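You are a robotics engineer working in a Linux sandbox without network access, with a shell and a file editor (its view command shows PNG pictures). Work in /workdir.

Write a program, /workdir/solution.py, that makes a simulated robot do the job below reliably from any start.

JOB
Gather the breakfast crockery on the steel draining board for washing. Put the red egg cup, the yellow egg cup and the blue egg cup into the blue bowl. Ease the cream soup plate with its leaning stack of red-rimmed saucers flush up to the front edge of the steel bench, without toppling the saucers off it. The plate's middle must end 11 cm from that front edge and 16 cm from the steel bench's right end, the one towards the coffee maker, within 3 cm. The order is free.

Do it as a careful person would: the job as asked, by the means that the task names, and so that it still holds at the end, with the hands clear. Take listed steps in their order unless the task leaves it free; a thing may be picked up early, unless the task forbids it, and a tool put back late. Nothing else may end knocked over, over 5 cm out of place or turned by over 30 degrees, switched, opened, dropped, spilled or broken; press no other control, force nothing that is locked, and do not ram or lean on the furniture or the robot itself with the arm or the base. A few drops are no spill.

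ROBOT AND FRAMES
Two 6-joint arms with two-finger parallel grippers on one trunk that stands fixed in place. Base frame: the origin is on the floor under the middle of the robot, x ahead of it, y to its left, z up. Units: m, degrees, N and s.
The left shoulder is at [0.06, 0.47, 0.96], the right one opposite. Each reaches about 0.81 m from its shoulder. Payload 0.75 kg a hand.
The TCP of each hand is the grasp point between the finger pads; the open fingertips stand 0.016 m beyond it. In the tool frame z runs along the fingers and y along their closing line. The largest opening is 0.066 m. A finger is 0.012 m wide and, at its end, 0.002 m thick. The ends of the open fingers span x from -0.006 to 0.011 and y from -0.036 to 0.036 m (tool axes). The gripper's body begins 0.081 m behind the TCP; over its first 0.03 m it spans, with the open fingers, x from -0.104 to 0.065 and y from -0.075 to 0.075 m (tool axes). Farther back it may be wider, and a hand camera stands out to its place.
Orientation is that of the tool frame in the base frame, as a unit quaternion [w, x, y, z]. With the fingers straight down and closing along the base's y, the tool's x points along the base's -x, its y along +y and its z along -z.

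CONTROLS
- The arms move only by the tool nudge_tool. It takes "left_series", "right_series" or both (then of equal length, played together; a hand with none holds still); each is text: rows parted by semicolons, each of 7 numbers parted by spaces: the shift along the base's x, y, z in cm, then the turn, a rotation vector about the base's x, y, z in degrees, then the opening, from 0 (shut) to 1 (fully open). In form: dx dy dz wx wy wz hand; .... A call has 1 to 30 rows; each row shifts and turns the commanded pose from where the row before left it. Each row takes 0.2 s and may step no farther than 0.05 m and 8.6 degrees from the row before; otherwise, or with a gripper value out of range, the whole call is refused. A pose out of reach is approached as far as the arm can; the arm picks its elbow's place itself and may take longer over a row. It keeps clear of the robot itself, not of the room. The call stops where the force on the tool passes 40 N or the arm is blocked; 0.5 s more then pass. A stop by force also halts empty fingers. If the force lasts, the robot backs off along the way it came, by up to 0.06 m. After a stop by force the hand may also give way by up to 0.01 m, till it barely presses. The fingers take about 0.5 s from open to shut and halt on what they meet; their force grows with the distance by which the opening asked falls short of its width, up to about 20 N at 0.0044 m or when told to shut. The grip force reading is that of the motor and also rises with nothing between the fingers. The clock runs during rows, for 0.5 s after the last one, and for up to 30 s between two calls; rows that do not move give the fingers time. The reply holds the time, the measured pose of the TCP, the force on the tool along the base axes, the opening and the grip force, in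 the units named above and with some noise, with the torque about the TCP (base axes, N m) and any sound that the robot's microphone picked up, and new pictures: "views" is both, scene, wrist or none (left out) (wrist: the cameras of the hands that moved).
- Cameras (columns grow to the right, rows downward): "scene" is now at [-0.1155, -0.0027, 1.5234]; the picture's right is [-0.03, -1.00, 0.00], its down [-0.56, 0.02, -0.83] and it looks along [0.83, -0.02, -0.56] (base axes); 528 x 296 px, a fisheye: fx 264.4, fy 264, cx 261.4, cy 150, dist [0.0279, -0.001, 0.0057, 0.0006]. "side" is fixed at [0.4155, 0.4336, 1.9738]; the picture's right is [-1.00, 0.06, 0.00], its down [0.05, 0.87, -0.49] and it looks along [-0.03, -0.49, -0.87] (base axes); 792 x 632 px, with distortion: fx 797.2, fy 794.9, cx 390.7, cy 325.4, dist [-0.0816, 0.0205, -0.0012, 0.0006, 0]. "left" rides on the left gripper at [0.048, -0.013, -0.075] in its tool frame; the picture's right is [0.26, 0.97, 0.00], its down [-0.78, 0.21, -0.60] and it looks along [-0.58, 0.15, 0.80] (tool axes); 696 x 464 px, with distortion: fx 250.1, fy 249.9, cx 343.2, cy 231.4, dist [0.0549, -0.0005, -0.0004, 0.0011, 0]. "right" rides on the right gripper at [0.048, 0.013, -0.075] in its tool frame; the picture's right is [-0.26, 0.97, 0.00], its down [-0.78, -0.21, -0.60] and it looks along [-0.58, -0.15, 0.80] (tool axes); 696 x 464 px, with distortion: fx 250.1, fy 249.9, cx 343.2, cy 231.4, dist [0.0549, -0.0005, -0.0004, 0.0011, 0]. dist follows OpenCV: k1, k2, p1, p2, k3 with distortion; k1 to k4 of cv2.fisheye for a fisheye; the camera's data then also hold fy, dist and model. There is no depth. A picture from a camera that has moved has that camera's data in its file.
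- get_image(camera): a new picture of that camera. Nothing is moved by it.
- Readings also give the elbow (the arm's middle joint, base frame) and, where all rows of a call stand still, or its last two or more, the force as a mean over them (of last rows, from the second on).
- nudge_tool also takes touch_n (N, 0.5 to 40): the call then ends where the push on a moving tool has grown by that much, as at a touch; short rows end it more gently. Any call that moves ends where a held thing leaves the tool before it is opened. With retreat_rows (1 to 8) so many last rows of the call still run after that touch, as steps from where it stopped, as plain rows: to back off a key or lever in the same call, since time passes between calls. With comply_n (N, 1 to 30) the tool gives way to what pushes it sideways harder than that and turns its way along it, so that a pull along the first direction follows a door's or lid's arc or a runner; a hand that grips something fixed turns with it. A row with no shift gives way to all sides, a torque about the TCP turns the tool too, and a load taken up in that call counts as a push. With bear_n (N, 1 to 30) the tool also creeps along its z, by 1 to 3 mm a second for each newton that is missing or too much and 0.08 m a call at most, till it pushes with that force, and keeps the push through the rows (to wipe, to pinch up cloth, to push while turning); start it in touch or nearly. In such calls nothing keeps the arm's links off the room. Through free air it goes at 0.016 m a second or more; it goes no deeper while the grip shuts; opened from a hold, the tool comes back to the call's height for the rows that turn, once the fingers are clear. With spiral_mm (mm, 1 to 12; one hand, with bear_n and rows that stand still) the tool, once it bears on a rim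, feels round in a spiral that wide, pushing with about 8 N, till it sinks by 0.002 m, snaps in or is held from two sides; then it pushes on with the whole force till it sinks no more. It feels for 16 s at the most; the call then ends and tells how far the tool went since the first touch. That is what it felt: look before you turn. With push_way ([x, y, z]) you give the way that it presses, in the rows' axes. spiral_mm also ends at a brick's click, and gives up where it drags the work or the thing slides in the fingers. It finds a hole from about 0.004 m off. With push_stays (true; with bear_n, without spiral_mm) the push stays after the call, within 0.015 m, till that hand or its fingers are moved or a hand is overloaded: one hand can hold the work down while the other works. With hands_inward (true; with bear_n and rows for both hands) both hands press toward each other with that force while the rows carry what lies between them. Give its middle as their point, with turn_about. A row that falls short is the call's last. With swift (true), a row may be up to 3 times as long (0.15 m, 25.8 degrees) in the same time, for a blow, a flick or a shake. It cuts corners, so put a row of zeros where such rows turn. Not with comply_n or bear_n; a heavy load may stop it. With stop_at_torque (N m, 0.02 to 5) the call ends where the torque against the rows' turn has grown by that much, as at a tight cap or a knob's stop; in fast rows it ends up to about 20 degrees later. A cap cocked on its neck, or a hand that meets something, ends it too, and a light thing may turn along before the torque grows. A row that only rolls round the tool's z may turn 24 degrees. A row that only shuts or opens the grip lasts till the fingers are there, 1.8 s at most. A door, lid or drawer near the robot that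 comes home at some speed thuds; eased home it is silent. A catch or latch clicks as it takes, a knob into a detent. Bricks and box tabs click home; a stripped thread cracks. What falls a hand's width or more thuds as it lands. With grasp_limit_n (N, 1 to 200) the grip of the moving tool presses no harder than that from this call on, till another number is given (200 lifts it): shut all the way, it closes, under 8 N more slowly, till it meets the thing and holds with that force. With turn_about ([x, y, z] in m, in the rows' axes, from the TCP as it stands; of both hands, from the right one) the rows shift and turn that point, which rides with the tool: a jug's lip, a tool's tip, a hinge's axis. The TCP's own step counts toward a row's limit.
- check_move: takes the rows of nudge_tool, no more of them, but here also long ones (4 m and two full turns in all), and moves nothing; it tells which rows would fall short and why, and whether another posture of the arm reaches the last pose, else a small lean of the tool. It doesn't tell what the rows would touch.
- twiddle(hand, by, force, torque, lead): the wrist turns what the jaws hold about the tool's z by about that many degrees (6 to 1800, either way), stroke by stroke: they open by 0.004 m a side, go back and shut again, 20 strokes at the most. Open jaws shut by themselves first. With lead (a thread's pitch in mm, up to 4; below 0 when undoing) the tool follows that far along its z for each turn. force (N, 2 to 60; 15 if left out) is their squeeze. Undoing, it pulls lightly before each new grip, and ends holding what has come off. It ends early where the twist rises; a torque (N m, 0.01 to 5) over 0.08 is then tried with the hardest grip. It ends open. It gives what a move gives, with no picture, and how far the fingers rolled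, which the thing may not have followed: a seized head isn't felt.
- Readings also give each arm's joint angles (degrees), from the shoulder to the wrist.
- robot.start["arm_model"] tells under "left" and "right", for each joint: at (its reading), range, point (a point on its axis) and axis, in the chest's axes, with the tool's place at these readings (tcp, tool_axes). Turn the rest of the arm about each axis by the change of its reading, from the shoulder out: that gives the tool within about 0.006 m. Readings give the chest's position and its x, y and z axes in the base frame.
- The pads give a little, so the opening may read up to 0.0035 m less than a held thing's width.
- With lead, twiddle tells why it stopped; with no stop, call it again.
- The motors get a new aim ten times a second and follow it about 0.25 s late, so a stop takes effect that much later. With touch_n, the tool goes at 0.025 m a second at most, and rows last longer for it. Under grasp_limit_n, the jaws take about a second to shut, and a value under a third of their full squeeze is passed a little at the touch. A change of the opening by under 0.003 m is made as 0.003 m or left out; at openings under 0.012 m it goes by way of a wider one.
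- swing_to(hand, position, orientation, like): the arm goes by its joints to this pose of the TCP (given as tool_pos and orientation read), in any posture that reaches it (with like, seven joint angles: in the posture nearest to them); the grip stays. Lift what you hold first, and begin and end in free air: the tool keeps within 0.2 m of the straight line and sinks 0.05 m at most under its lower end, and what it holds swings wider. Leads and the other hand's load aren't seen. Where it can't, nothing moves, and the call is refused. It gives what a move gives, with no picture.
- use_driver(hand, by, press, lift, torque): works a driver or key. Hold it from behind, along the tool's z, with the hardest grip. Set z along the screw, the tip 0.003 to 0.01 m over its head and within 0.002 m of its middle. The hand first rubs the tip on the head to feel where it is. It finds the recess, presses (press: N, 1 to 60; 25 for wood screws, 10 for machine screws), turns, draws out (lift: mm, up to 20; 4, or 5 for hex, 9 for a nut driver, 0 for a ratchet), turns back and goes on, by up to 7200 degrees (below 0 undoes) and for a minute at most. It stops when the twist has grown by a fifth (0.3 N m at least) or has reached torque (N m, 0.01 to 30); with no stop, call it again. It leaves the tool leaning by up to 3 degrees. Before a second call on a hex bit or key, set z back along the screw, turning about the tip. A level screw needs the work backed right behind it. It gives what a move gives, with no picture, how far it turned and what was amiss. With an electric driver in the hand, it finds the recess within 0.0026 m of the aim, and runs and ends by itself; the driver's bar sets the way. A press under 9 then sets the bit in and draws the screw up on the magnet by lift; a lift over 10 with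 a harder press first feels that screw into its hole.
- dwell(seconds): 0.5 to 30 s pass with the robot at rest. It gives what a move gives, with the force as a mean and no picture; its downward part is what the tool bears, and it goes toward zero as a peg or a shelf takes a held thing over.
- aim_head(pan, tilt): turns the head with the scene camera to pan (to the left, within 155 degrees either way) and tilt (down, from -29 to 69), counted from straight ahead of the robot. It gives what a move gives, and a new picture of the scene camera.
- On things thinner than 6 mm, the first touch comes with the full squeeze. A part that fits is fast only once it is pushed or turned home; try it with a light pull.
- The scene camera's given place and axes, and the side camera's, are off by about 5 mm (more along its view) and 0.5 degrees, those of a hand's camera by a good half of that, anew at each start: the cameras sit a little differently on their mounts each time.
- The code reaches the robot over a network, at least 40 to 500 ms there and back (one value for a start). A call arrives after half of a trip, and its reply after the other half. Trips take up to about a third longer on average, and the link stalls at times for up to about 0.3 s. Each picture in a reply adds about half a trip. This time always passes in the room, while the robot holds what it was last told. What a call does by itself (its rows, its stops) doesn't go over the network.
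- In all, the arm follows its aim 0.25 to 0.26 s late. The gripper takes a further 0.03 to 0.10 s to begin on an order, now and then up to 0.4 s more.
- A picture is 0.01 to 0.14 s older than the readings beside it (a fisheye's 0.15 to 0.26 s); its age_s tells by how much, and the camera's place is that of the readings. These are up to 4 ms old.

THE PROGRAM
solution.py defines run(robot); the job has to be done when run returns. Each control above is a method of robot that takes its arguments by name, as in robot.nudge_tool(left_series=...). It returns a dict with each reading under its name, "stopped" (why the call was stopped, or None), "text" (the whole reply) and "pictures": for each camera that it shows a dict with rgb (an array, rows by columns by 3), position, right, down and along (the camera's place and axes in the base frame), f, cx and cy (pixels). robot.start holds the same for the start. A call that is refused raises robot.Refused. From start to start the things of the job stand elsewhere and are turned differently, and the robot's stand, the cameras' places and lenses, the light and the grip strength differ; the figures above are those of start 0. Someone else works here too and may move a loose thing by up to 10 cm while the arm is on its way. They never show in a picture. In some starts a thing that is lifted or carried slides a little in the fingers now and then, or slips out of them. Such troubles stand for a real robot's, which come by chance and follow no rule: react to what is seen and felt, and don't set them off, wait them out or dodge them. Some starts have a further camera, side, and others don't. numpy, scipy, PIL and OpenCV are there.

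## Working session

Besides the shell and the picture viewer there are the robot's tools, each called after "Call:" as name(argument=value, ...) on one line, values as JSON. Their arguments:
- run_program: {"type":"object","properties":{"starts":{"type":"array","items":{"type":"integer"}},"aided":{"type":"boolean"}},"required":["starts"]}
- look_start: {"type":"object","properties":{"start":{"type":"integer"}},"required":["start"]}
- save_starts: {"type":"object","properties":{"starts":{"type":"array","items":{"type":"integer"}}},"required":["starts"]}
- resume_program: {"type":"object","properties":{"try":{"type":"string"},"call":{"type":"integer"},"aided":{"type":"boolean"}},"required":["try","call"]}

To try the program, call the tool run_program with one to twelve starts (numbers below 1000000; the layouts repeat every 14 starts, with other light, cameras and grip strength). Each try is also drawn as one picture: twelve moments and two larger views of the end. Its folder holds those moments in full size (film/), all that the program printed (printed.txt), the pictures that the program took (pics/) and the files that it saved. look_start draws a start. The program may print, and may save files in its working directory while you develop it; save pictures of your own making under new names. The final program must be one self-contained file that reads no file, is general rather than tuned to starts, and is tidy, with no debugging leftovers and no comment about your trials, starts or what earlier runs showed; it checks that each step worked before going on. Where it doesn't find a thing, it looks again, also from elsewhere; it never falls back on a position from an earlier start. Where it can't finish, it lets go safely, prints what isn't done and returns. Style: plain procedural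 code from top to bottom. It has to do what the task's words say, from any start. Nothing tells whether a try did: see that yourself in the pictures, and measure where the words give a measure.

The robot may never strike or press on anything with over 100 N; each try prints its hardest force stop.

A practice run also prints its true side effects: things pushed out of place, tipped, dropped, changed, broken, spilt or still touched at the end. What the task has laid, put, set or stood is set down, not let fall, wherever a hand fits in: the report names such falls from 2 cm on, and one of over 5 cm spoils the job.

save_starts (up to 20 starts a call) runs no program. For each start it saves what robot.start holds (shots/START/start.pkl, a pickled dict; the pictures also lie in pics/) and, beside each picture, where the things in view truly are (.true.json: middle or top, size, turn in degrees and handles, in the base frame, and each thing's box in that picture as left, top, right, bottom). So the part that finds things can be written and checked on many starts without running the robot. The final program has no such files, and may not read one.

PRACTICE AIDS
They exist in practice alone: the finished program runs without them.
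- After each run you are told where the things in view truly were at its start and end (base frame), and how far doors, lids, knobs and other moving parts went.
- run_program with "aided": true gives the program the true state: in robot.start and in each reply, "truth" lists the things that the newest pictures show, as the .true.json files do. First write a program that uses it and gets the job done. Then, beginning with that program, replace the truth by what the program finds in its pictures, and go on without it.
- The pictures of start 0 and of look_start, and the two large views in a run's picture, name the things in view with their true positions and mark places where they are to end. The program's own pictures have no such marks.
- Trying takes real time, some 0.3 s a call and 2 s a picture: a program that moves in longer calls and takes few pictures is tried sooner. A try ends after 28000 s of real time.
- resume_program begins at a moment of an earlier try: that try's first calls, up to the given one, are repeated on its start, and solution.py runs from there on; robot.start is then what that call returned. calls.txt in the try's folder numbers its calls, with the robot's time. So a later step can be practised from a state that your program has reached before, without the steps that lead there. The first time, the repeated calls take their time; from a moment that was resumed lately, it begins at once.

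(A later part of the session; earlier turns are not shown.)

```bash
cd /workdir; sed -n 1,420p solution.py
```

```text
"""Put three egg cups into the bowl and draw the soup plate with its saucers to the bench's front edge.

Each round looks the bench over with the head camera and does the next step that is still open: one cup into
the bowl, or the plate to its goal. The hands' cameras guide every grip and check what the bowl holds.
Lengths are in metres; yaws and tilts are in degrees. Places on the bench are given as their distances from
its front edge and from its right end.
"""
from types import SimpleNamespace

import cv2
import numpy as np
from scipy.spatial.transform import Rotation

UP, STILL, NOTHING = np.array([0.0, 0.0, 1.0]), np.zeros(3), np.zeros((0, 3))

# The robot.
FULL_OPENING = 0.066
HAND_LENGTH = 0.20                      # from the wrist to the TCP
WRIST_REACH = 0.600                     # from the shoulder to the wrist
PICKING_REACH = 0.675                   # a cup farther from the shoulder is fetched by the other arm
JOINTS = [0, 1, 3, 4, 5, 6]             # the readings that belong to moving joints
PARKING = {"left": np.array([0.22, 0.42, 1.15]), "right": np.array([0.17, -0.33, 1.15])}
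HEAD_AIMS = [(-5, 45), (-15, 52), (8, 40)]
# One half of the open hand as spheres in tool axes (centre, radius): a finger, the camera and the body.
HALF_HAND = np.vstack([np.linspace([0.000, 0.034, 0.012, 0.005], [0.008, 0.046, -0.052, 0.019], 9),
                       [0.053, 0.014, -0.082, 0.020], [0.015, 0.060, -0.095, 0.020]])
# Edges of one open finger as its camera sees them, and a point within it, in tool axes.
FINGER_EDGES = np.array([[[0.0058, 0.0358, 0.016], [0.013, 0.046, -0.015]],
                         [[0.0058, 0.033, 0.016], [-0.004, 0.033, 0.016]],
                         [[-0.004, 0.033, 0.016], [-0.0161, 0.0356, -0.030]]])
FINGER_BODY = np.array([0.003, 0.038, -0.005])

# The bench and the crockery.
BENCH_Z = 0.90
COFFEE_MAKER = (0.20, -0.22, 0.17)      # place and radius of the room that it takes up
CUP_TOP, CUP_FOOT, CUP_HEIGHT, CUP_WALL = 0.0225, 0.0195, 0.040, 0.0034
HUES = {"red": 2.0, "yellow": 50.0, "blue": 222.0}
SATURATIONS = {"red": (0.25, 0.5), "yellow": (0.3, 0.55), "blue": (0.08, 0.3)}
GLARE = 0.35                            # the saturation that a cup's glaze loses where it is overexposed
# A ring is an edge in a dish's pattern: its radius, its depth under the rim, and a weight, above 0 if paler inside.
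BOWL = SimpleNamespace(name="bowl", radius=0.069, height=0.063, outside="blue", least_mark=0.25, tips=[0.0],
                       rings=[(0.0660, 0.0, 1.0)])
PLATE = SimpleNamespace(name="plate", radius=0.105, height=0.040, outside=None, least_mark=0.45, tips=[-0.06, 0, 0.06],
                        rings=[(0.105, 0.0, 1.0), (0.097, 0.003, -0.5), (0.0905, 0.0075, 0.5)])
BOWL_WALL = ([0.0, 0.033, 0.046, 0.057, 0.063, 0.066], [0.057, 0.057, 0.043, 0.029, 0.015, 0.0])  # radii, depths
FILLING_DEPTH = 0.019                   # of the top of a cup in the bowl, under the rim

# The handling.
CARRY_Z = 1.025
APPROACH = [0.10, 0.05, 0.0]            # heights over a cup from which the hand looks at it
SWERVES = [0, 0, 35, -35]               # from the straight approach to a cup, by the number of failed picks
GRIP_HEIGHT = 0.016                     # of the TCP over the centre of a standing cup
# A triangle of seats in the bowl: distance from the middle, direction from the arm's bearing, and how much each counts.
SEATS = [(0.017, -45, 2.0), (0.029, 135, 2.0), (0.031, -135, 0.3)]
NESTLING = [0.007, 0.0035, 0.0]         # the steps in which a cup follows the bowl's wall inwards to join others
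LEAN = 10                               # of such a cup towards the bowl's middle, which gets its foot down first
CUP_GRIP, RIM_GRIP, LOST_GRIP = (0.033, 0.05), (0.0007, 0.02), 0.025  # what the shut fingers read
PINCH_RADIUS, PINCH_TILT, PINCH_OPENING = 0.100, 55, 0.044
PLATE_GOAL, PLATE_TOLERANCE = (0.11, 0.16), 0.015
DISAGREEMENT = np.array([0.015, 0.03, 0.0])  # the most by which head and hand place the same thing apart
SEARCH_PLACES = [(0.10, 0.33), (0.10, 0.12), (0.26, 0.30), (0.24, 0.16)]
ROUNDS, SEARCHES = 16, 4


class Setback(Exception):
    """A step did not work; the robot recovers, looks anew and tries again."""


# ---------------------------------------------------------------- arm motion

def turn(vector):
    return Rotation.from_rotvec(vector).as_matrix()


def turn_between(start, end):
    return Rotation.from_matrix(end @ start.T).as_rotvec()


def heading(degrees):
    return np.array([np.cos(np.radians(degrees)), np.sin(np.radians(degrees)), 0.0])


def yaw_of(vector):
    return np.degrees(np.arctan2(vector[1], vector[0]))


def flat(vectors):
    return np.linalg.norm(vectors[..., :2], axis=-1)


def at_height(point, z):
    return np.array([point[0], point[1], z])


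def attitude(yaw, tilt):
    """Tool axes with a level closing line, the fingers tilted from plumb towards yaw."""
    z = heading(yaw) * np.sin(np.radians(tilt)) - UP * np.cos(np.radians(tilt))
    y = heading(yaw + 90)
    return np.column_stack([np.cross(y, z), y, z])


def read_arm(start, hand):
    model, chest = start["arm_model"][hand], np.array(start["chest position"])
    points = np.array(model["point"]) + chest
    return SimpleNamespace(
        at=np.array(model["at"]), points=points, axes=np.array(model["axis"]), shoulder=points[1],
        tcp=np.array(model["tcp"]) + chest,
        tool=Rotation.from_matrix(np.array(model["tool_axes"]).T).as_matrix(),
        slack=np.zeros(7), opening=FULL_OPENING, load=None,
        backdrops=[start["pictures"][hand]["rgb"]], camera_offset=np.zeros(3), skew=np.zeros(3))


def forward(arm, angles):
    """Tool position, tool axes and Jacobian at these joint angles."""
    rotation, shift, axes, points = np.eye(3), np.zeros(3), [], []
    for j in JOINTS:
        axis = arm.axes[j] / np.linalg.norm(arm.axes[j])
        axes.append(rotation @ axis)
        points.append(rotation @ arm.points[j] + shift)
        step = turn(axis * np.radians(angles[j] - arm.at[j]))
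        shift = shift + rotation @ (arm.points[j] - step @ arm.points[j])
        rotation = rotation @ step
    tcp = rotation @ arm.tcp + shift
    jacobian = np.hstack([np.cross(axes, tcp - np.array(points)), axes]).T
    return tcp, rotation @ arm.tool, jacobian


def inverse(arm, position, tool, angles):
    angles = angles.copy()
    for _ in range(30):
        tcp, axes, jacobian = forward(arm, angles)
        miss = np.concatenate([position - tcp, turn_between(axes, tool)])
        if np.abs(miss).max() < 2e-5:
            break
        step = np.linalg.solve(jacobian.T @ jacobian + 1e-6 * np.eye(6), jacobian.T @ miss)
        angles[JOINTS] += np.degrees(step / max(1.0, np.abs(step).max() / 0.15))
        angles[3] = max(angles[3], 8.0)
    return angles


def overreach(arm, position, tool):
    """How far the wrist would lie beyond its reach; negative within it."""
    return np.linalg.norm(position - HAND_LENGTH * tool[:, 2] - arm.shoulder, axis=-1) - WRIST_REACH


def bearing(arm, position):
    return yaw_of(position - arm.shoulder)


def tool_pose(job, hand):
    w, x, y, z = job.now[hand + "_orientation"]
    return np.array(job.now[hand + "_tool_pos"]), Rotation.from_quat([x, y, z, w]).as_matrix()


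def slack_limit(arm, position):
    """Degrees by which each joint trails its command through friction."""
    radius = np.linalg.norm((position - arm.shoulder)[:2])
    return np.array([0.12, 2.2 * radius, 0.0, 0.45, 0.15, 0.2, 0.15])


def send_rows(job, hand, rows):
    """Play rows of a shift (m) and a turn (degrees), minding that a held cup stays in the fingers."""
    arm = job.arms[hand]
    rows = [[*100 * shift, *spin, arm.opening / FULL_OPENING] for shift, spin in rows]
    text = ";".join(" ".join("%.4f" % value for value in row) for row in rows)
    try:
        job.now = job.robot.nudge_tool(**{hand + "_series": text}, views="none")
    except job.robot.Refused as refusal:
        raise Setback("a move of the %s arm was refused: %s" % (hand, refusal))
    if arm.load and job.now[hand + "_grip_width"] < LOST_GRIP:
        colour, arm.load = arm.load.colour, None
        raise Setback("the %s egg cup slipped out of the fingers" % colour)


def stride(job, hand, position, tool, step):
    """One call along the straight line to a pose, each joint led by its slack. True at the line's end."""
    arm = job.arms[hand]
    here, held = tool_pose(job, hand)
    angles = np.array(job.now[hand + "_joint angles"])
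    origin = forward(arm, angles)[0]
    swing = turn_between(held, tool)
    count = int(max(1, np.ceil(np.linalg.norm(position - here) / step), np.ceil(np.linalg.norm(swing) / 0.08)))
    aim = angles + arm.slack
    last, rows = forward(arm, aim), []
    for k in range(1, count + 1):
        point, axes = origin + (position - here) * k / count, turn(swing * k / count) @ held
        outward = point - HAND_LENGTH * axes[:, 2] - arm.shoulder
        point = point - outward / np.linalg.norm(outward) * max(0.0, overreach(arm, point, axes) - 0.003)
        ahead = inverse(arm, point, axes, angles)
        limit = slack_limit(arm, point)
        slack = np.clip(aim - angles + 6 * (ahead - angles), -limit, limit)
        pose = forward(arm, ahead + slack)
        shift, spin = pose[0] - last[0], np.degrees(turn_between(last[1], pose[1]))
        parts = int(max(np.linalg.norm(shift) // 0.045, np.linalg.norm(spin) // 8)) + 1
        if len(rows) + parts > 30:
            break
        rows += [(shift / parts, spin / parts)] * parts
        angles, aim, last, reached = ahead, ahead + slack, pose, k == count
    send_rows(job, hand, rows)
    limit = slack_limit(arm, tool_pose(job, hand)[0])
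    arm.slack = np.clip(aim - job.now[hand + "_joint angles"], -limit, limit)
    if job.now["stopped"]:
        arm.slack = np.zeros(7)
    return reached and not job.now["stopped"]


def move(job, hand, position, tool=None, step=0.025, trims=2):
    """Go straight to a pose, going on after a stop and trimming up to so many times where the hand ends far off."""
    tool, stops = tool_pose(job, hand)[1] if tool is None else tool, 0
    while stops < 3:
        if stride(job, hand, position, tool, step):
            miss = tool_pose(job, hand)[0] - position
            if trims == 0 or (flat(miss) < 0.01 and -0.013 < miss[2] < 0.02):
                return
            trims -= 1
        stops += bool(job.now["stopped"])
    raise Setback("the %s arm is held up" % hand)


def lower(job, hand, position, tool):
    """Come down on a pose in short steps that end where something bears the hand up; returns the height left."""
    move(job, hand, at_height(position, min(tool_pose(job, hand)[0][2], position[2] + 0.01)), tool, 0.008, trims=0)
    height, lag = tool_pose(job, hand)[0][2], 0.0
    while height > position[2] + 0.0015 and lag < 0.006:
        drop = min(0.005, height - position[2])
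        send_rows(job, hand, [(-drop / 2 * UP, STILL)] * 2)
        lag += drop - height + tool_pose(job, hand)[0][2]
        height = tool_pose(job, hand)[0][2]
    if lag > 0.003:
        send_rows(job, hand, [(lag * UP, STILL)])
    return height - position[2]


def set_opening(job, hand, width):
    """Open or shut the fingers; returns the width at which they end."""
    if width != job.arms[hand].opening:
        job.arms[hand].opening = width
        send_rows(job, hand, [(STILL, STILL)] * 4)
    return job.now[hand + "_grip_width"]


# ---------------------------------------------------------------- vision

def unit(vectors):
    return vectors / np.maximum(np.linalg.norm(vectors, axis=-1, keepdims=True), 1e-9)


def ramp(values, low, high):
    return np.clip((values - low) / (high - low), 0.0, 1.0)


def project(picture, points):
    """Pixels of base-frame points; those behind the camera land far outside the picture."""
    local = (points - picture["position"]) @ np.array([picture["right"], picture["down"], picture["along"]]).T
    depth, k = np.maximum(local[..., 2], 1e-3), picture["dist"]
    x, y = local[..., 0] / depth, local[..., 1] / depth
    r2 = x * x + y * y + 1e-12
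    if picture["model"] == "fisheye":
        angle = np.arctan(np.sqrt(r2))
        scale = angle * np.polyval([k[3], k[2], k[1], k[0], 1.0], angle ** 2) / np.sqrt(r2)
        x, y = x * scale, y * scale
    else:
        r2 = np.minimum(r2, 4.0)
        scale = np.polyval([k[4], k[1], k[0], 1.0], r2)
        x, y = (x * scale + 2 * k[2] * x * y + k[3] * (r2 + 2 * x * x),
                y * scale + 2 * k[3] * x * y + k[2] * (r2 + 2 * y * y))
    pixels = np.stack([picture["f"] * x + picture["cx"], picture["fy"] * y + picture["cy"]], axis=-1)
    return np.where(local[..., 2:] > 1e-3, np.clip(pixels, -9000, 9000), -9000)


def sample(image, pixels):
    count = pixels.size // 2
    maps = np.pad(pixels.reshape(count, 2).astype(np.float32), ((0, -count % 256), (0, 0))).reshape(-1, 256, 2)
    values = cv2.remap(image, maps, None, cv2.INTER_LINEAR, borderMode=cv2.BORDER_REPLICATE)
    return values.reshape(maps.size // 2, -1)[:count].reshape(pixels.shape[:-1] + image.shape[2:])


def in_view(picture, pixels):
    rows, columns = picture["rgb"].shape[:2]
    return (pixels >= 2).all(axis=-1) & (pixels[..., 0] < columns - 2) & (pixels[..., 1] < rows - 2)


def smooth(picture):
    return cv2.GaussianBlur(picture["rgb"].astype(np.float32), (0, 0), 0.7)


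def colour_map(picture, colour, glare=0.0):
    """From 0 to 1, how much each pixel has the colour of that egg cup."""
    hue, saturation, value = cv2.split(cv2.cvtColor(smooth(picture), cv2.COLOR_RGB2HSV))
    saturation = saturation + glare * ramp(value, 215, 235) * ramp(saturation, 0.05, 0.14)
    off = np.abs((hue - HUES[colour] + 180) % 360 - 180)
    return ramp(off, 24, 12) * ramp(saturation, *SATURATIONS[colour]) * ramp(value * saturation, 4, 14)


def cross_axes(axis):
    first = unit(np.cross(axis, [0.37, 0.91, 0.19]))
    return first, np.cross(axis, first)


def circles(centres, axes, radius, count=48):
    """Points and tangents of one circle for each centre and axis."""
    first, second = (v[:, None] for v in cross_axes(axes))
    angle = np.linspace(0, 2 * np.pi, count, endpoint=False)[:, None]
    return (centres[:, None] + radius * (first * np.cos(angle) + second * np.sin(angle)),
            second * np.cos(angle) - first * np.sin(angle))


def cup_outlines(eye, centres, axes):
    """Points and tangents of the outline of a cup, for each centre and axis (foot to mouth)."""
    sight = eye - centres
    above = (sight * axes).sum(axis=1, keepdims=True)
    aside = sight - above * axes
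    near = unit(aside)[:, None]
    side = np.cross(axes[:, None], near)
    flare = (CUP_TOP - CUP_FOOT) / CUP_HEIGHT
    cone = (CUP_TOP + CUP_FOOT) / 2 + flare * above
    graze = np.arccos(np.clip(cone / np.linalg.norm(aside, axis=1, keepdims=True), -0.999, 0.999))
    arc, run = (np.arange(16) + 0.5) / 8 - 1, (np.arange(6) + 0.5) / 6 - 0.5
    front, back = graze * arc, np.pi + (np.pi - graze) * arc
    end = np.where(above > 0, 0.5, -0.5) * np.ones(16)
    angle = np.hstack([back, front, graze * np.ones(6), -graze * np.ones(6)])[..., None]
    level = np.hstack([end, -end, np.tile(run, (len(centres), 2))])[..., None] * CUP_HEIGHT
    outward = near * np.cos(angle) + side * np.sin(angle)
    points = centres[:, None] + level * axes[:, None] + ((CUP_TOP + CUP_FOOT) / 2 + flare * level) * outward
    tangents = side * np.cos(angle) - near * np.sin(angle)
    tangents[:, 32:] = axes[:, None] + flare * outward[:, 32:]
    return points, tangents


def across_edge(picture, centres, points, tangents, gap):
    """Pixels just inside and just outside an outline, and which of them are in the picture."""
    pixels = project(picture, points)
    normal = unit(project(picture, points + 5e-4 * tangents) - pixels)[..., ::-1] * [1, -1]
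    inward = project(picture, points + 0.05 * (centres - points)) - pixels
    normal *= np.sign((normal * inward).sum(axis=-1, keepdims=True))
    return pixels + gap * normal, pixels - gap * normal, in_view(picture, pixels)


def best_fit(score, seeds, spread, gaps):
    """Climb from the best seeds to the parameters that score highest, judging ever finer edges."""
    random = np.random.default_rng(0)
    crowd, spread = np.asarray(seeds, float), np.asarray(spread, float)
    for gap in gaps:
        marks = np.concatenate([score(part, gap) for part in np.array_split(crowd, len(crowd) // 3000 + 1)])
        order = np.argsort(-marks)[:12]
        leaders = crowd[order]
        crowd = np.vstack([leaders, np.repeat(leaders, 40, axis=0)
                           + spread * random.normal(size=(40 * len(leaders), len(spread)))])
        spread = spread * 0.72
    return leaders[0], marks[order[0]]


def grid(*ranges):
    return np.stack(np.meshgrid(*ranges, indexing="ij"), axis=-1).reshape(-1, len(ranges))


def span(middle, half, step):
    return middle + np.arange(-round(half / step), round(half / step) + 1) * step


def tipped(poses):
    """Axes that are tipped from upright by the vectors in columns 3 and 4."""
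    return Rotation.from_rotvec(np.column_stack([-poses[:, 4], poses[:, 3], np.zeros(len(poses))])).apply(UP)


def axis_of(pose):
    return tipped(pose[None])[0]


def tip_of(axis):
    return np.arccos(np.clip(axis[2], -1, 1)) * unit(axis[:2])


def contrast(inner, outer):
    return np.linalg.norm(inner - outer, axis=-1) / (np.linalg.norm(inner + outer, axis=-1) / 2 + 25)


def brighter(first, second):
    ratio = (first[..., :3].sum(axis=-1) + 40) / (second[..., :3].sum(axis=-1) + 40)
    return np.maximum(np.tanh(2.5 * np.log(ratio)), 0)


def cup_scorer(picture, colour):
    """Scores cup poses (centre, tip) by edges along the outline and the mouth with the colour inside."""
    tint = colour_map(picture, colour, GLARE)
    image = np.dstack([smooth(picture), tint])

    def score(poses, gap):
        centres, axes = poses[:, :3], tipped(poses)
        points, tangents = cup_outlines(picture["position"], centres, axes)
        inner, outer, shown = across_edge(picture, centres[:, None], points, tangents, gap)
        inner, outer = sample(image, inner), sample(image, outer)
        edge = np.tanh(2.5 * contrast(inner[..., :3], outer[..., :3]))
        edge *= np.maximum(1 - outer[..., 3], brighter(inner, outer))
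        leak = (shown * outer[..., 3] * ramp(edge, 0.3, 0.1)).mean(axis=1)
        inside = sample(tint, project(picture, points + 0.15 * (centres[:, None] - points)))
        outline = (shown * edge * (inside + inner[..., 3]) / 2).mean(axis=1)
        mouths = centres + axes * CUP_HEIGHT / 2
        inner, outer, shown = across_edge(picture, mouths[:, None], *circles(mouths, axes, CUP_TOP - CUP_WALL, 24), gap)
        inner, outer = sample(image, inner), sample(image, outer)
        facing = ((picture["position"] - mouths) * axes).sum(axis=1) > 0
        mouth = facing * (shown * outer[..., 3] * brighter(outer, inner)).mean(axis=1)
        filled = sample(tint, project(picture, (points + centres[:, None]) / 2)).mean(axis=1)
        return (outline + 0.5 * mouth) * (0.3 + 0.7 * filled) * (1 - leak)

    return score


def dish_scorer(picture, dish):
    """Scores poses (rim's centre, tip) of a dish by the edges along its rings."""
    image = np.log(smooth(picture)[..., 0] + 12)
    tint = colour_map(picture, dish.outside) if dish.outside else np.zeros_like(image)

    def score(poses, gap):
        axes, total = tipped(poses), 0.0
        for radius, depth, weight in dish.rings:
            centres = poses[:, :3] - depth * axes
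            inner, outer, shown = across_edge(picture, centres[:, None], *circles(centres, axes, radius), gap)
            edge = np.tanh(1.5 * (sample(image, inner) - sample(image, outer)))
            if dish.outside:
```

```bash
cd /workdir; sed -n 420,780p solution.py
```

```text
            if dish.outside:
                edge *= (1 - sample(tint, inner)) * (0.3 + 0.7 * sample(tint, outer))
            total = total + weight * (shown * edge).sum(axis=1) / np.maximum(shown.sum(axis=1), 30)
        return total

    return score


def top_view(picture, origin, yaw, ahead, left):
    """Log brightness of the bench's plane on a grid along and across the heading yaw."""
    points = origin + ahead[:, None, None] * heading(yaw) + left[None, :, None] * heading(yaw + 90)
    pixels = project(picture, points)
    return np.where(in_view(picture, pixels), np.log(sample(smooth(picture), pixels).mean(axis=-1) + 8), np.nan)


def find_corner(picture):
    """The bench's front right corner and the yaw of its depth direction, or None."""
    origin, ahead, front = BENCH_Z * UP, np.arange(0.10, 0.60, 0.001), (0.0, None, None)
    for yaw in span(0, 10, 0.5):
        view = top_view(picture, origin, yaw, ahead, np.arange(-0.15, 0.35, 0.005))
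        rise = np.quantile(np.nan_to_num(view[:-10] - view[10:]), 0.3, axis=1)
        strong = np.flatnonzero(rise > 0.13)
        if len(strong):
            first = max(strong[-1] - 12, 0)
            peak = first + np.argmax(rise[first:strong[-1] + 1])
            front = max(front, (ahead[peak] + 0.05 * rise[peak], ahead[peak], yaw))
    if front[1] is None:
        return None
    _, depth, yaw = front
    left = np.arange(-0.65, 0.10, 0.001)
    view = top_view(picture, origin, yaw, depth + np.arange(0.08, 0.36, 0.005), left)
    profile = np.median(np.nan_to_num(view, nan=np.nanmedian(view)), axis=0)
    places = np.arange(60, len(left) - 30)
    board, gap, steel = (np.array([profile[k + a:k + b].mean() for k in places])
                         for a, b in ((-55, -40), (-24, -8), (0, 25)))
    marks = np.minimum(board - gap, 3 * (steel - gap)) + 0.3 * (board - steel)
    if marks.max() < 0.4:
        return None
    around = places[np.argmax(marks)] + np.arange(-10, 11)
    end = left[around[np.argmax(profile[around + 4] - profile[around - 4])]]
    return origin + (depth - 0.005) * heading(yaw) + (end + 0.007) * heading(yaw + 90), yaw


def upright(centres):
    return np.column_stack([centres, np.zeros((len(centres), 2))])


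def far_bowl_scorer(picture):
    """Scores places of the bowl's rim by the pale inside under its far half and the blue wall under its near half."""
    light, tint = smooth(picture), colour_map(picture, "blue")

    def score(poses, gap):
        rims, axes = poses[:, :3], tipped(poses)
        points, tangents = circles(rims, axes, BOWL.radius - 0.003)
        outward = unit(points - rims[:, None])
        near = (outward * unit((picture["position"] - rims) * [1, 1, 0])[:, None]).sum(axis=-1) > 0.1
        inner, outer, shown = across_edge(picture, rims[:, None], points, tangents, gap)
        pale = (1 - sample(tint, inner)) * shown
        edge = pale * np.where(near, sample(tint, outer), brighter(sample(light, inner), sample(light, outer)))
        wall = near * sample(tint, project(picture, points - 0.003 * outward - 0.022 * UP))
        return edge.mean(axis=1) * (0.1 + 0.9 * wall.sum(axis=1) / near.sum(axis=1))

    return score


def far_plate_scorer(picture):
    """Scores places of the plate's rim by how much paler that thin line is than what lies outside it."""
    image = np.log(smooth(picture)[..., 0] + 12)

    def score(poses, gap):
        rims = poses[:, :3]
        points, tangents = circles(rims, tipped(poses), PLATE.radius - 0.003)
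        inner, outer, shown = across_edge(picture, rims[:, None], points, tangents, 2 * gap)
        return (shown * np.tanh(1.5 * (sample(image, (inner + outer) / 2) - sample(image, outer)))).mean(axis=1)

    return score


def dish_from_afar(picture, dish, places):
    """The centre of a dish's rim in the scene picture and its score, searched over these places."""
    score = far_bowl_scorer(picture) if dish is BOWL else far_plate_scorer(picture)
    pose, mark = best_fit(score, upright(places + dish.height * UP), [0.003, 0.003, 0, 0, 0], [1.8, 1.5, 1.3, 1.3, 1.3])
    return pose[:3], mark


def cup_from_afar(picture, colour, places):
    """The centre of a cup in the scene picture and its score, searched over these places."""
    pose, mark = best_fit(cup_scorer(picture, colour), upright(places + CUP_HEIGHT / 2 * UP),
                          [0.003, 0.003, 0, 0, 0], [1.8, 1.5, 1.3, 1.3])
    return pose[:3], mark


def dish_from_close(picture, dish, guess, reach):
    """The pose of a dish's rim in a hand's picture and its score, within reach of the guess."""
    step = max(0.003, reach / 24)
    seeds = grid(span(guess[0], reach, step), span(guess[1], reach, step), span(guess[2], 0.012, 0.004),
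                 dish.tips, dish.tips)
    return best_fit(dish_scorer(picture, dish), seeds, [0.002, 0.002, 0.002, 0.03, 0.03],
                    [1300 * step, 4, 3, 3, 2, 2, 2, 2])


def cup_from_close(picture, colour, centres, tips):
    """The pose of a cup in a hand's picture and its score, searched over these centres and tips."""
    pixels = project(picture, centres)
    centres = centres[in_view(picture, pixels) & (sample(colour_map(picture, colour, GLARE), pixels) > 0.3)]
    if not len(centres):
        return np.zeros(5), 0.0
    seeds = np.vstack([upright(centres) + [0, 0, 0, *tip] for tip in tips])
    seeds = np.random.default_rng(0).permutation(seeds)[:9000]
    score = cup_scorer(picture, colour)
    pose, _ = best_fit(score, seeds, [0.003, 0.003, 0.003, 0.06, 0.06], [5, 4, 3, 3, 2, 2])
    return best_fit(score, [pose], [0.001, 0.001, 0.001, 0.04, 0.04], [2, 2, 1.5, 1.5, 1.5, 1.5])


def camera_offset(picture, position, tool):
    """By how much a hand's camera sits off its given place (tool axes), from the outline of the open fingers."""
    image = smooth(picture)
    share = np.linspace(0.08, 0.92, 12)[:, None]
    edges = [(start * side, end * side) for side in (np.ones(3), np.array([1, -1, 1])) for start, end in FINGER_EDGES]
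    points = np.vstack([start + share * (end - start) for start, end in edges]) @ tool.T + position
    tangents = unit(np.repeat([end - start for start, end in edges], len(share), axis=0)) @ tool.T
    bodies = np.repeat([FINGER_BODY, FINGER_BODY * [1, -1, 1]], len(points) // 2, axis=0) @ tool.T + position

    def score(offsets, gap):
        shifts = (offsets @ tool.T)[:, None]
        inner, outer, _ = across_edge(picture, bodies - shifts, points - shifts, tangents, gap)
        inner, outer = sample(image, inner), sample(image, outer)
        return (np.tanh(2.5 * contrast(inner, outer)) + brighter(outer, inner)).mean(axis=1) / 2

    return best_fit(score, grid(*[span(0, 0.014, 0.002)] * 3), [0.001] * 3, [4, 3, 2, 2, 1.5, 1.5, 1.5])[0]


def cup_in_bowl(picture, colour, rim):
    """Where that cup is seen through the bowl's mouth, from the rim's centre: one row, or none if it is not there."""
    offsets = grid(span(0, 0.06, 0.003), span(0, 0.06, 0.003), [-FILLING_DEPTH])
    sight = picture["position"] - rim - offsets
    crossing = offsets + sight * FILLING_DEPTH / sight[:, 2:]
    offsets = offsets[np.linalg.norm(crossing, axis=1) < BOWL.radius - 0.009]
    patch = offsets[sample(colour_map(picture, colour), project(picture, rim + offsets)) > 0.8]
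    if len(patch) < 30:
        return NOTHING
    patch = patch[flat(patch - np.median(patch, axis=0)) < 0.036]
    if not len(patch):
        return NOTHING
    (x, y), _ = cv2.minEnclosingCircle(1000 * patch[:, :2].astype(np.float32))
    return np.array([[x, y, 0.0]]) / 1000


# ---------------------------------------------------------------- finding things

def on_bench(job, depth, left):
    """Places given by their distances from the bench's front edge and right end."""
    return job.corner + np.multiply.outer(depth, heading(job.yaw)) + np.multiply.outer(left, heading(job.yaw + 90))


def take_picture(job, camera):
    return job.robot.get_image(camera=camera)["pictures"][camera]


def look(job, hand):
    """A picture of a hand's camera with its place corrected; the first ones with open fingers calibrate it."""
    arm, picture = job.arms[hand], take_picture(job, hand)
    position, tool = tool_pose(job, hand)
    if len(arm.backdrops) < 6 and job.now[hand + "_grip_width"] > 0.065 and position[2] > BENCH_Z + 0.07:
        arm.backdrops.append(picture["rgb"])
        arm.camera_offset = camera_offset(dict(picture, rgb=np.max(arm.backdrops, axis=0)), position, tool)
    skew = turn(tool @ arm.skew)
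    return dict(picture, position=position + skew @ (picture["position"] + tool @ arm.camera_offset - position),
                **{name: skew @ picture[name] for name in ("right", "down", "along")})


def true_up(job, hand, axis):
    """Take the little that a standing thing seems to lean as an error of the hand's read orientation."""
    if flat(axis) < 0.14 and axis[2] > 0:
        job.arms[hand].skew = job.arms[hand].skew + 0.6 * np.cross(axis, UP) @ tool_pose(job, hand)[1]


def missing_cups(job):
    return [colour for colour in HUES if colour not in job.cups and colour not in job.gathered]


def read_scene(job, picture):
    """Note where the bench's corner, the plate, the bowl and the cups are. False if a dish or the bench is not seen."""
    found = find_corner(picture)
    if found is None:
        return False
    job.corner, job.yaw = found
    places = on_bench(job, *grid(np.arange(0.015, 0.44, 0.006), np.arange(0.015, 0.50, 0.006)).T)
    for dish in (PLATE, BOWL):
        rim, mark = dish_from_afar(picture, dish, places)
        if mark < dish.least_mark:
            return False
        job.rims[dish.name] = rim
        places = places[flat(places - rim) > dish.radius + 0.008]
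    job.cups = {}
    for colour in HUES:
        vacant = (flat(places[:, None] - job.vacant[colour]) < 0.03).any(axis=1)
        centre, mark = cup_from_afar(picture, colour, places[~vacant])
        if mark > (0.55 if colour in job.gathered else 0.3):
            job.cups[colour] = centre
            job.gathered.discard(colour)
    return True


def survey(job):
    """With both arms out of the way, look the bench over, from several aims of the head if need be."""
    for hand in PARKING:
        park(job, hand)
    seen = False
    for pan, tilt in HEAD_AIMS:
        job.now = job.robot.aim_head(pan=pan, tilt=tilt)
        seen = read_scene(job, take_picture(job, "scene")) or seen
        if seen and not missing_cups(job):
            break
    if not seen:
        raise Setback("the bench with the plate and the bowl is not to be seen")


def fit_dish(job, picture, dish):
    """The pose of a dish's rim and its score, looked for where it was and, failing that, farther around."""
    guess = at_height(job.rims[dish.name], BENCH_Z + dish.height)
    fit = dish_from_close(picture, dish, guess, 0.036)
    return fit if fit[1] > 0.45 else max(fit, dish_from_close(picture, dish, guess, 0.13), key=lambda fit: fit[1])


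def sight_dish(job, picture, dish):
    """Update the place of a dish from a hand's picture; returns how far off it was, and its axis."""
    pose, mark = fit_dish(job, picture, dish)
    if mark < 0.2:
        raise Setback("the %s is not where it was" % dish.name)
    off, job.rims[dish.name] = flat(pose[:3] - job.rims[dish.name]), pose[:3]
    return off, axis_of(pose)


def find_cup(job, picture, colour, guess, reach):
    """Update the place of a cup, standing or lying, within reach of the guess. Returns its axis, or None."""
    centres = grid(span(guess[0], reach, 0.004), span(guess[1], reach, 0.004), BENCH_Z + np.arange(0.004, 0.06, 0.004))
    on_plate = flat(centres - job.rims["plate"]) < PLATE.radius - 0.01
    centres = centres[np.where(on_plate, centres[:, 2] > BENCH_Z + 0.026, centres[:, 2] < BENCH_Z + 0.038)]
    centres = centres[flat(centres - job.rims["bowl"]) > BOWL.radius - 0.01]
    pose, mark = cup_from_close(picture, colour, centres, [(0.0, 0.0)])
    if mark < 0.7:
        lying = cup_from_close(picture, colour, centres, [tip_of(heading(yaw)) for yaw in range(0, 360, 30)])
        pose, mark = lying if lying[1] > mark + 0.05 else (pose, mark)
    if mark < 0.4 or flat(pose[:3] - job.rims["bowl"]) < BOWL.radius - 0.02:
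        return None
    job.cups[colour] = pose[:3]
    return axis_of(pose)


def follow_cup(picture, colour, centre, axis):
    """The pose of a cup that is expected to have about this centre and axis, and its score."""
    return cup_from_close(picture, colour, centre + grid(*[span(0, 0.016, 0.004)] * 3),
                          tip_of(axis) + grid(*[span(0, 0.3, 0.3)] * 2))


def sight_cup(job, picture, colour, axis):
    """Update the place of a cup that was just seen with this axis. Returns its axis, or None."""
    pose, mark = follow_cup(picture, colour, job.cups[colour], axis)
    if mark < 0.45:
        return find_cup(job, picture, colour, job.cups[colour], 0.128)
    job.cups[colour] = pose[:3]
    return axis_of(pose)


def sight_load(job, hand, picture):
    """Update how the held cup sits in the fingers."""
    load = job.arms[hand].load
    position, tool = tool_pose(job, hand)
    pose, mark = follow_cup(picture, load.colour, position + tool @ load.centre, tool @ load.axis)
    if mark > 0.35:
        load.centre, load.axis = (pose[:3] - position) @ tool, axis_of(pose) @ tool


# ---------------------------------------------------------------- planning

def nearest_hand(job, point):
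    return min(job.arms, key=lambda hand: flat(point - job.arms[hand].shoulder))


def easy_tilt(arm, point, ahead=0.0, spare=0.035):
    """The least tilt with which the fingers point at that point from so far off, with some reach to spare."""
    for tilt in range(15, 45, 5):
        tool = attitude(bearing(arm, point), tilt)
        if overreach(arm, point - ahead * tool[:, 2], tool) < -spare:
            return tilt
    return 45


def obstacles(job, without=None):
    """What stands on and beside the board, as upright cylinders: centre of the top and radius."""
    standing = [(job.rims[dish.name], dish.radius) for dish in (PLATE, BOWL)]
    standing += [(centre + CUP_HEIGHT / 2 * UP, CUP_TOP) for colour, centre in job.cups.items() if colour != without]
    return standing + [(on_bench(job, *COFFEE_MAKER[:2]) + UP, COFFEE_MAKER[2])]


def hand_spheres(tool):
    """Centres (from the TCP, base axes) and radii of the spheres that make up the open hand."""
    spheres = np.vstack([HALF_HAND, HALF_HAND * [1, -1, 1, 1]])
    return spheres[:, :3] @ tool.T, spheres[:, 3]


def load_outline(load, tool):
    """Points round the foot and the mouth of the held cup (from the TCP, base axes)."""
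    centre, axis = (tool @ load.centre)[None], (tool @ load.axis)[None]
    return np.vstack([circles(centre + along * CUP_HEIGHT * axis, axis, radius, 20)[0][0]
                      for along, radius in ((-0.5, CUP_FOOT), (0.5, CUP_TOP))])


def clearance(standing, position, tool):
    """The least gap between the open hand and the obstacles."""
    centres, radii = hand_spheres(tool)
    return min((np.maximum(flat(position + centres - top) - radius, position[2] + centres[:, 2] - top[2]) - radii).min()
               for top, radius in standing)


def grip_point(centre, axis):
    """Where the TCP takes a cup: just under the top of a standing one, near the axis of a lying one."""
    return centre + UP * (GRIP_HEIGHT if abs(axis[2]) > 0.7 else 0.006)


def serves_bowl(job, hand, colour):
    """Whether that hand can take that cup straight to the bowl."""
    return (hand == nearest_hand(job, job.rims["bowl"])
            and flat(job.cups[colour] - job.arms[hand].shoulder) < PICKING_REACH)


def best_grasp(job, hand, colour, axis):
    """Cost, yaw and tilt of the best grasp on that cup: in reach, clear of other things and fit for setting it down."""
    arm, standing, options = job.arms[hand], obstacles(job, colour), [(np.inf, 0, 0)]
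    grip = grip_point(job.cups[colour], axis)
    straight, swerve = bearing(arm, grip), SWERVES[job.failures[colour] % len(SWERVES)]
    bowl_tilt = min(easy_tilt(arm, job.rims["bowl"]), 35) + LEAN * bool(job.gathered)
    wanted_tilt = bowl_tilt if serves_bowl(job, hand, colour) else 20
    yaws = span(straight, 60, 10) if abs(axis[2]) > 0.7 else yaw_of(axis) + np.arange(0, 360, 90)
    for yaw in yaws:
        aside = (yaw - straight + 180) % 360 - 180
        for tilt in range(0, 50, 5):
            tool = attitude(yaw, tilt)
            stretch = overreach(arm, grip, tool)
            if stretch < -0.008 and abs(aside) < 100:
                awkward = abs(tilt - wanted_tilt) / 10 + abs(aside - swerve) / 30 + 3 * (abs(axis @ tool[:, 1]) > 0.7)
                tight = 60 * max(0.0, stretch + 0.035) + 500 * max(0.0, 0.012 - clearance(standing, grip, tool))
                options.append((awkward + tight, yaw, tilt))
    return min(options)


def next_pick(job):
    """The hand and the cup to go for next: easy to get at, near the arm that serves the bowl and not yet failed."""
    shoulder, options = job.arms[nearest_hand(job, job.rims["bowl"])].shoulder, []
    for colour, centre in job.cups.items():
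        for hand in job.arms:
            cost = best_grasp(job, hand, colour, UP)[0] + 4 * (not serves_bowl(job, hand, colour))
            options.append((cost + 10 * flat(centre - shoulder) + 2 * job.failures[colour], hand, colour))
    return min(options)[1:]


def free_place(job):
    """A place on the board with room around it that both arms reach well."""
    places = on_bench(job, *grid(np.arange(0.07, 0.20, 0.01), np.arange(0.08, 0.37, 0.01)).T)
    room = np.min([flat(places - top) - radius for top, radius in obstacles(job)], axis=0)
```

```bash
cd /workdir; sed -n 780,1083p solution.py
```

```text
    room = np.min([flat(places - top) - radius for top, radius in obstacles(job)], axis=0)
    reach = np.max([flat(places - arm.shoulder) for arm in job.arms.values()], axis=0)
    return places[np.argmax(4 * np.minimum(room, 0.08) - reach)]


def heights_over_bowl(offsets, centres, radii):
    """For each offset from the rim's centre, the least height at which a body of spheres is clear of the bowl."""
    rings, distances = np.arange(0.0, BOWL.radius + 0.001, 0.001), np.arange(0.0, 0.1, 0.001)
    wall, heights = -np.interp(rings, *BOWL_WALL), []
    for centre, radius in zip(centres, radii):
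        bulge = radius ** 2 - (distances[:, None] - rings) ** 2
        profile = np.where(bulge > 0, wall + np.sqrt(np.abs(bulge)), -BOWL.height).max(axis=1)
        heights.append(np.interp(flat(offsets + centre), distances, profile) - centre[2])
    return np.max(heights, axis=0)


def spot_in_bowl(job, hand, yaw, tilt):
    """Cost and TCP position of the best spot to let go at: deep in the bowl, near the next seat, beside the others."""
    arm, rim, tool = job.arms[hand], job.rims["bowl"], attitude(yaw, tilt)
    spots = grid(span(0, 0.044, 0.002), span(0, 0.044, 0.002), [0.0])
    spots = spots[flat(spots) < 0.043]
    radius, direction, weight = SEATS[len(job.gathered)]
    astray = weight * flat(spots - radius * heading(bearing(arm, rim) + direction))
    crowding = 3 * np.maximum(2 * CUP_TOP - NESTLING[0] - flat(spots[:, None] - job.filling), 0).sum(axis=1)
    centre, outline = tool @ arm.load.centre, load_outline(arm.load, tool)
    offsets = (spots - centre) * [1, 1, 0]
    offsets[:, 2] = np.maximum(heights_over_bowl(offsets, outline, [0.0012] * len(outline)),
                               heights_over_bowl(offsets, *hand_spheres(tool)))
    stretch = overreach(arm, rim + offsets, tool)
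    twist = 0.001 * abs(tilt + LEAN * bool(job.gathered) - arm.load.tilt) + 0.0001 * abs(yaw - bearing(arm, rim))
    strain = 0.3 * np.maximum(stretch + 0.035, 0) + 5 * np.maximum(stretch + 0.005, 0)
    cost = offsets[:, 2] + centre[2] + astray + crowding + twist + strain
    return cost.min(), rim + offsets[np.argmin(cost)]


def plate_way(job):
    """The shift that takes the plate to its goal."""
    return at_height(on_bench(job, *PLATE_GOAL) - job.rims["plate"], 0.0)


# ---------------------------------------------------------------- handling the cups

def rise(job, hand):
    """Straight up to carrying height, drawing back only as far as the arm's reach demands."""
    arm, (position, tool) = job.arms[hand], tool_pose(job, hand)
    if position[2] < CARRY_Z - 0.015:
        position[2] = CARRY_Z
        position -= max(0.0, overreach(arm, position, tool)) * heading(bearing(arm, position))
        move(job, hand, position, step=0.015)


def travel(job, hand, position, tool):
    rise(job, hand)
    move(job, hand, position, tool)


def park(job, hand):
    if np.linalg.norm(tool_pose(job, hand)[0] - PARKING[hand]) > 0.03:
        travel(job, hand, PARKING[hand], attitude(bearing(job.arms[hand], PARKING[hand]), 0))


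def inspect_bowl(job):
    """Look straight down into the bowl, the hand rolled to bring its camera over it, and note what it holds."""
    rim = job.rims["bowl"]
    hand = nearest_hand(job, rim)
    arm = job.arms[hand]
    tool = attitude(bearing(arm, rim), easy_tilt(arm, rim, 0.115, 0.02))
    lookout = rim - tool @ [0.012, 0.0, 0.115]
    set_opening(job, hand, FULL_OPENING)
    travel(job, hand, lookout, tool)
    move(job, hand, lookout, tool @ turn(np.radians(-155) * UP), trims=0)
    picture = look(job, hand)
    move(job, hand, lookout, tool, trims=0)
    sight_dish(job, picture, BOWL)
    seen = {colour: cup_in_bowl(picture, colour, job.rims["bowl"]) for colour in HUES if colour not in job.cups}
    job.gathered |= {colour for colour, place in seen.items() if len(place)}
    job.filling = np.vstack([NOTHING, *seen.values()])


def search_cups(job):
    """Look for the cups that the head does not see with the hands' cameras: in the bowl, then over the board."""
    inspect_bowl(job)
    for depth, left in SEARCH_PLACES:
        place = on_bench(job, depth, left)
        hand = nearest_hand(job, place)
        if missing_cups(job):
            park(job, "left" if hand == "right" else "right")
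            tool = attitude(bearing(job.arms[hand], place), easy_tilt(job.arms[hand], place, 0.2))
            set_opening(job, hand, FULL_OPENING)
            travel(job, hand, place - tool @ [0.0, 0.0, 0.22], tool)
            picture = look(job, hand)
            for colour in missing_cups(job):
                find_cup(job, picture, colour, place, 0.2)
    for hand in PARKING:
        park(job, hand)


def pick_cup(job, hand, colour):
    """Close in on a cup in stages, looking at each, then grip it."""
    set_opening(job, hand, FULL_OPENING)
    stage, axis = 0, UP
    for _ in range(12):
        centre, planned = job.cups[colour], axis
        if stage < 2:
            cost, yaw, tilt = best_grasp(job, hand, colour, axis)
            if np.isinf(cost):
                raise Setback("the %s egg cup is out of reach" % colour)
        slant = max(0.5, 0.9 * np.tan(np.radians(tilt)))
        target, tool = grip_point(centre, axis) + APPROACH[stage] * (UP - slant * heading(yaw)), attitude(yaw, tilt)
        if stage == 0:
            travel(job, hand, target, tool)
            axis = find_cup(job, look(job, hand), colour, centre, 0.128)
        elif stage == 1:
            move(job, hand, target, tool, step=0.012)
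            axis = sight_cup(job, look(job, hand), colour, axis)
        else:
            lower(job, hand, target, tool)
            axis = sight_cup(job, look(job, hand), colour, axis)
        if axis is None:
            job.vacant[colour] = np.vstack([job.vacant[colour], centre])
            raise Setback("the %s egg cup is not where it was" % colour)
        shift = flat(job.cups[colour] - centre)
        if shift > 0.04 and job.failures[colour] < 2:
            raise Setback("the %s egg cup has changed its place" % colour)
        position, tool = tool_pose(job, hand)
        miss = position - grip_point(job.cups[colour], axis)
        if stage < 2:
            true_up(job, hand, axis)
        elif abs(miss @ heading(yaw)) < 0.004 and abs(miss @ tool[:, 1]) < 0.006 and -0.009 < miss[2] < 0.004:
            break
        if shift > (0.04 if stage == 0 else 0.015) or abs(planned @ axis) < 0.8:
            stage = 0
        elif stage == 2 and miss[2] < -0.009:
            stage = 1
        else:
            stage = min(stage + 1, 2)
    else:
        raise Setback("the fingers do not come to lie around the %s egg cup" % colour)
    if not CUP_GRIP[0] < set_opening(job, hand, 0.0) < CUP_GRIP[1]:
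        set_opening(job, hand, FULL_OPENING)
        raise Setback("the fingers missed the %s egg cup" % colour)
    job.arms[hand].load = SimpleNamespace(colour=colour, tilt=tilt, axis=axis @ tool,
                                          centre=(job.cups.pop(colour) - position) @ tool * [1, 0, 1])


def let_go(job, hand):
    job.arms[hand].load = None
    set_opening(job, hand, FULL_OPENING)
    rise(job, hand)


def set_on_bench(job, hand):
    """Set the held cup on a free place of the board, the fingers tilted as they picked it up."""
    arm, place = job.arms[hand], free_place(job)
    yaw = bearing(arm, place)
    tool = attitude(yaw, arm.load.tilt)
    travel(job, hand, at_height(place, CARRY_Z - 0.01) - 0.02 * heading(yaw), tool)
    sight_load(job, hand, look(job, hand))
    lower(job, hand, at_height(place, BENCH_Z - 0.002 - load_outline(arm.load, tool)[:, 2].min()), tool)
    let_go(job, hand)


def set_in_bowl(job, hand):
    """Carry the held cup over the bowl, lower it beside the others, let go and see that it is in."""
    arm, colour = job.arms[hand], job.arms[hand].load.colour
    for _ in range(4):
        rim = job.rims["bowl"]
        yaw, tilt = bearing(arm, rim), easy_tilt(arm, rim)
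        travel(job, hand, at_height(rim, CARRY_Z + 0.01) - 0.001 * (tilt + 10) * heading(yaw), attitude(yaw, tilt))
        if not sight_bowl_and_load(job, hand):
            continue
        attitudes = grid(span(yaw, 30, 15), np.arange(15, 50, 5))
        yaw, tilt = min(attitudes, key=lambda pair: spot_in_bowl(job, hand, *pair)[0])
        target, tool = spot_in_bowl(job, hand, yaw, tilt)[1], attitude(yaw, tilt)
        move(job, hand, target + (CARRY_Z - target[2]) * (UP - 0.2 * heading(yaw)), tool, step=0.012)
        if not sight_bowl_and_load(job, hand):
            continue
        target = spot_in_bowl(job, hand, yaw, tilt)[1]
        spot = at_height(target + tool @ arm.load.centre - job.rims["bowl"], 0.0)
        for outward in NESTLING if job.gathered else [0.0]:
            if lower(job, hand, target + outward * (unit(spot) + 1.5 * UP), tool) > 0.006:
                break
        if tool_pose(job, hand)[0][2] < target[2] + 0.02:
            break
        job.filling = np.vstack([job.filling, spot])
    else:
        raise Setback("the %s egg cup does not get down into the bowl" % colour)
    let_go(job, hand)
    inspect_bowl(job)
    if colour not in job.gathered:
        raise Setback("the %s egg cup is not to be seen in the bowl" % colour)


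def sight_bowl_and_load(job, hand):
    """Update the bowl and the held cup from one picture. False if the bowl has changed its place."""
    picture = look(job, hand)
    sight_load(job, hand, picture)
    off, axis = sight_dish(job, picture, BOWL)
    true_up(job, hand, axis)
    return off < 0.03


def gather_cup(job):
    """Put the next cup into the bowl, or within easy reach of the arm that serves the bowl."""
    hand, colour = next_pick(job)
    set_down = set_in_bowl if serves_bowl(job, hand, colour) else set_on_bench
    try:
        pick_cup(job, hand, colour)
    except Setback:
        job.failures[colour] += 1
        raise
    set_down(job, hand)


# ---------------------------------------------------------------- handling the plate

def pinch_plate(job, hand):
    """Take the plate's near rim between the fingers, one above it and one below, looking twice on the way."""
    set_opening(job, hand, FULL_OPENING)
    for _ in range(4):
        way = plate_way(job)
        yaw = np.clip(yaw_of(-way), -30, 15) if way[0] < -0.03 else 0.0
        tool, ahead = attitude(yaw, PINCH_TILT) @ turn(-np.pi / 2 * UP), heading(yaw)
        for standoff in (0.10 * UP - 0.05 * ahead + 0.03 * tool[:, 0], 0.04 * (UP - ahead)):
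            move(job, hand, job.rims["plate"] - PINCH_RADIUS * ahead + standoff, tool)
            off, axis = sight_dish(job, look(job, hand), PLATE)
            true_up(job, hand, axis)
        if off < 0.02:
            break
    else:
        raise Setback("the plate does not keep its place")
    set_opening(job, hand, PINCH_OPENING)
    lower(job, hand, job.rims["plate"] - PINCH_RADIUS * ahead, tool)
    if not RIM_GRIP[0] < set_opening(job, hand, 0.0) < RIM_GRIP[1]:
        release_plate(job, hand)
        raise Setback("the fingers missed the plate's rim")


def release_plate(job, hand):
    set_opening(job, hand, PINCH_OPENING)
    position, tool = tool_pose(job, hand)
    move(job, hand, position - 0.045 * tool[:, 2], step=0.008, trims=0)


def slide_plate(job):
    """Draw the plate by its rim along the board to its goal, in short pulls that keep it level."""
    hand, seen_by_head = "right", job.rims["plate"]
    pinch_plate(job, hand)
    # Within what head and hand can disagree by, the plate has not moved and the goal is off by the same.
    way = plate_way(job) + np.clip(job.rims["plate"] - seen_by_head, -DISAGREEMENT, DISAGREEMENT)
    start, tool = tool_pose(job, hand)
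    pulls = int(flat(way) // 0.035) + 1
    try:
        for share in np.arange(1, pulls + 1) / pulls:
            move(job, hand, start + share * way + 0.003 * UP, tool, step=0.004, trims=0)
            if job.now[hand + "_grip_width"] < RIM_GRIP[0]:
                raise Setback("the plate's rim slipped out of the fingers")
        lower(job, hand, start + way, tool)
    finally:
        release_plate(job, hand)


# ---------------------------------------------------------------- the job

def recover(job):
    """Set down what is held, and lift the hands clear."""
    for hand, arm in job.arms.items():
        if arm.load:
            set_on_bench(job, hand)
        rise(job, hand)


def run(robot):
    job = SimpleNamespace(robot=robot, now=robot.start, arms={hand: read_arm(robot.start, hand) for hand in PARKING},
                          rims={}, cups={}, gathered=set(), filling=NOTHING,
                          vacant=dict.fromkeys(HUES, NOTHING), failures=dict.fromkeys(HUES, 0))
    searches, plate_placed = 0, False
    for _ in range(ROUNDS):
        try:
            recover(job)
            survey(job)
            plate_placed = flat(plate_way(job)) < PLATE_TOLERANCE
            if missing_cups(job) and searches < SEARCHES:
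                searches += 1
                search_cups(job)
            if job.cups:
                gather_cup(job)
            elif not plate_placed:
                slide_plate(job)
            else:
                break
        except Setback as setback:
            print("Setback:", setback)
    for _ in range(3):
        try:
            recover(job)
            for hand in PARKING:
                park(job, hand)
            break
        except Setback as setback:
            print("Setback:", setback)
    undone = ["the %s egg cup is not in the bowl" % colour for colour in HUES if colour not in job.gathered]
    undone += [] if plate_placed else ["the plate is not at the bench's front edge"]
    print("Not done: " + "; ".join(undone) if undone else "Done.")
```

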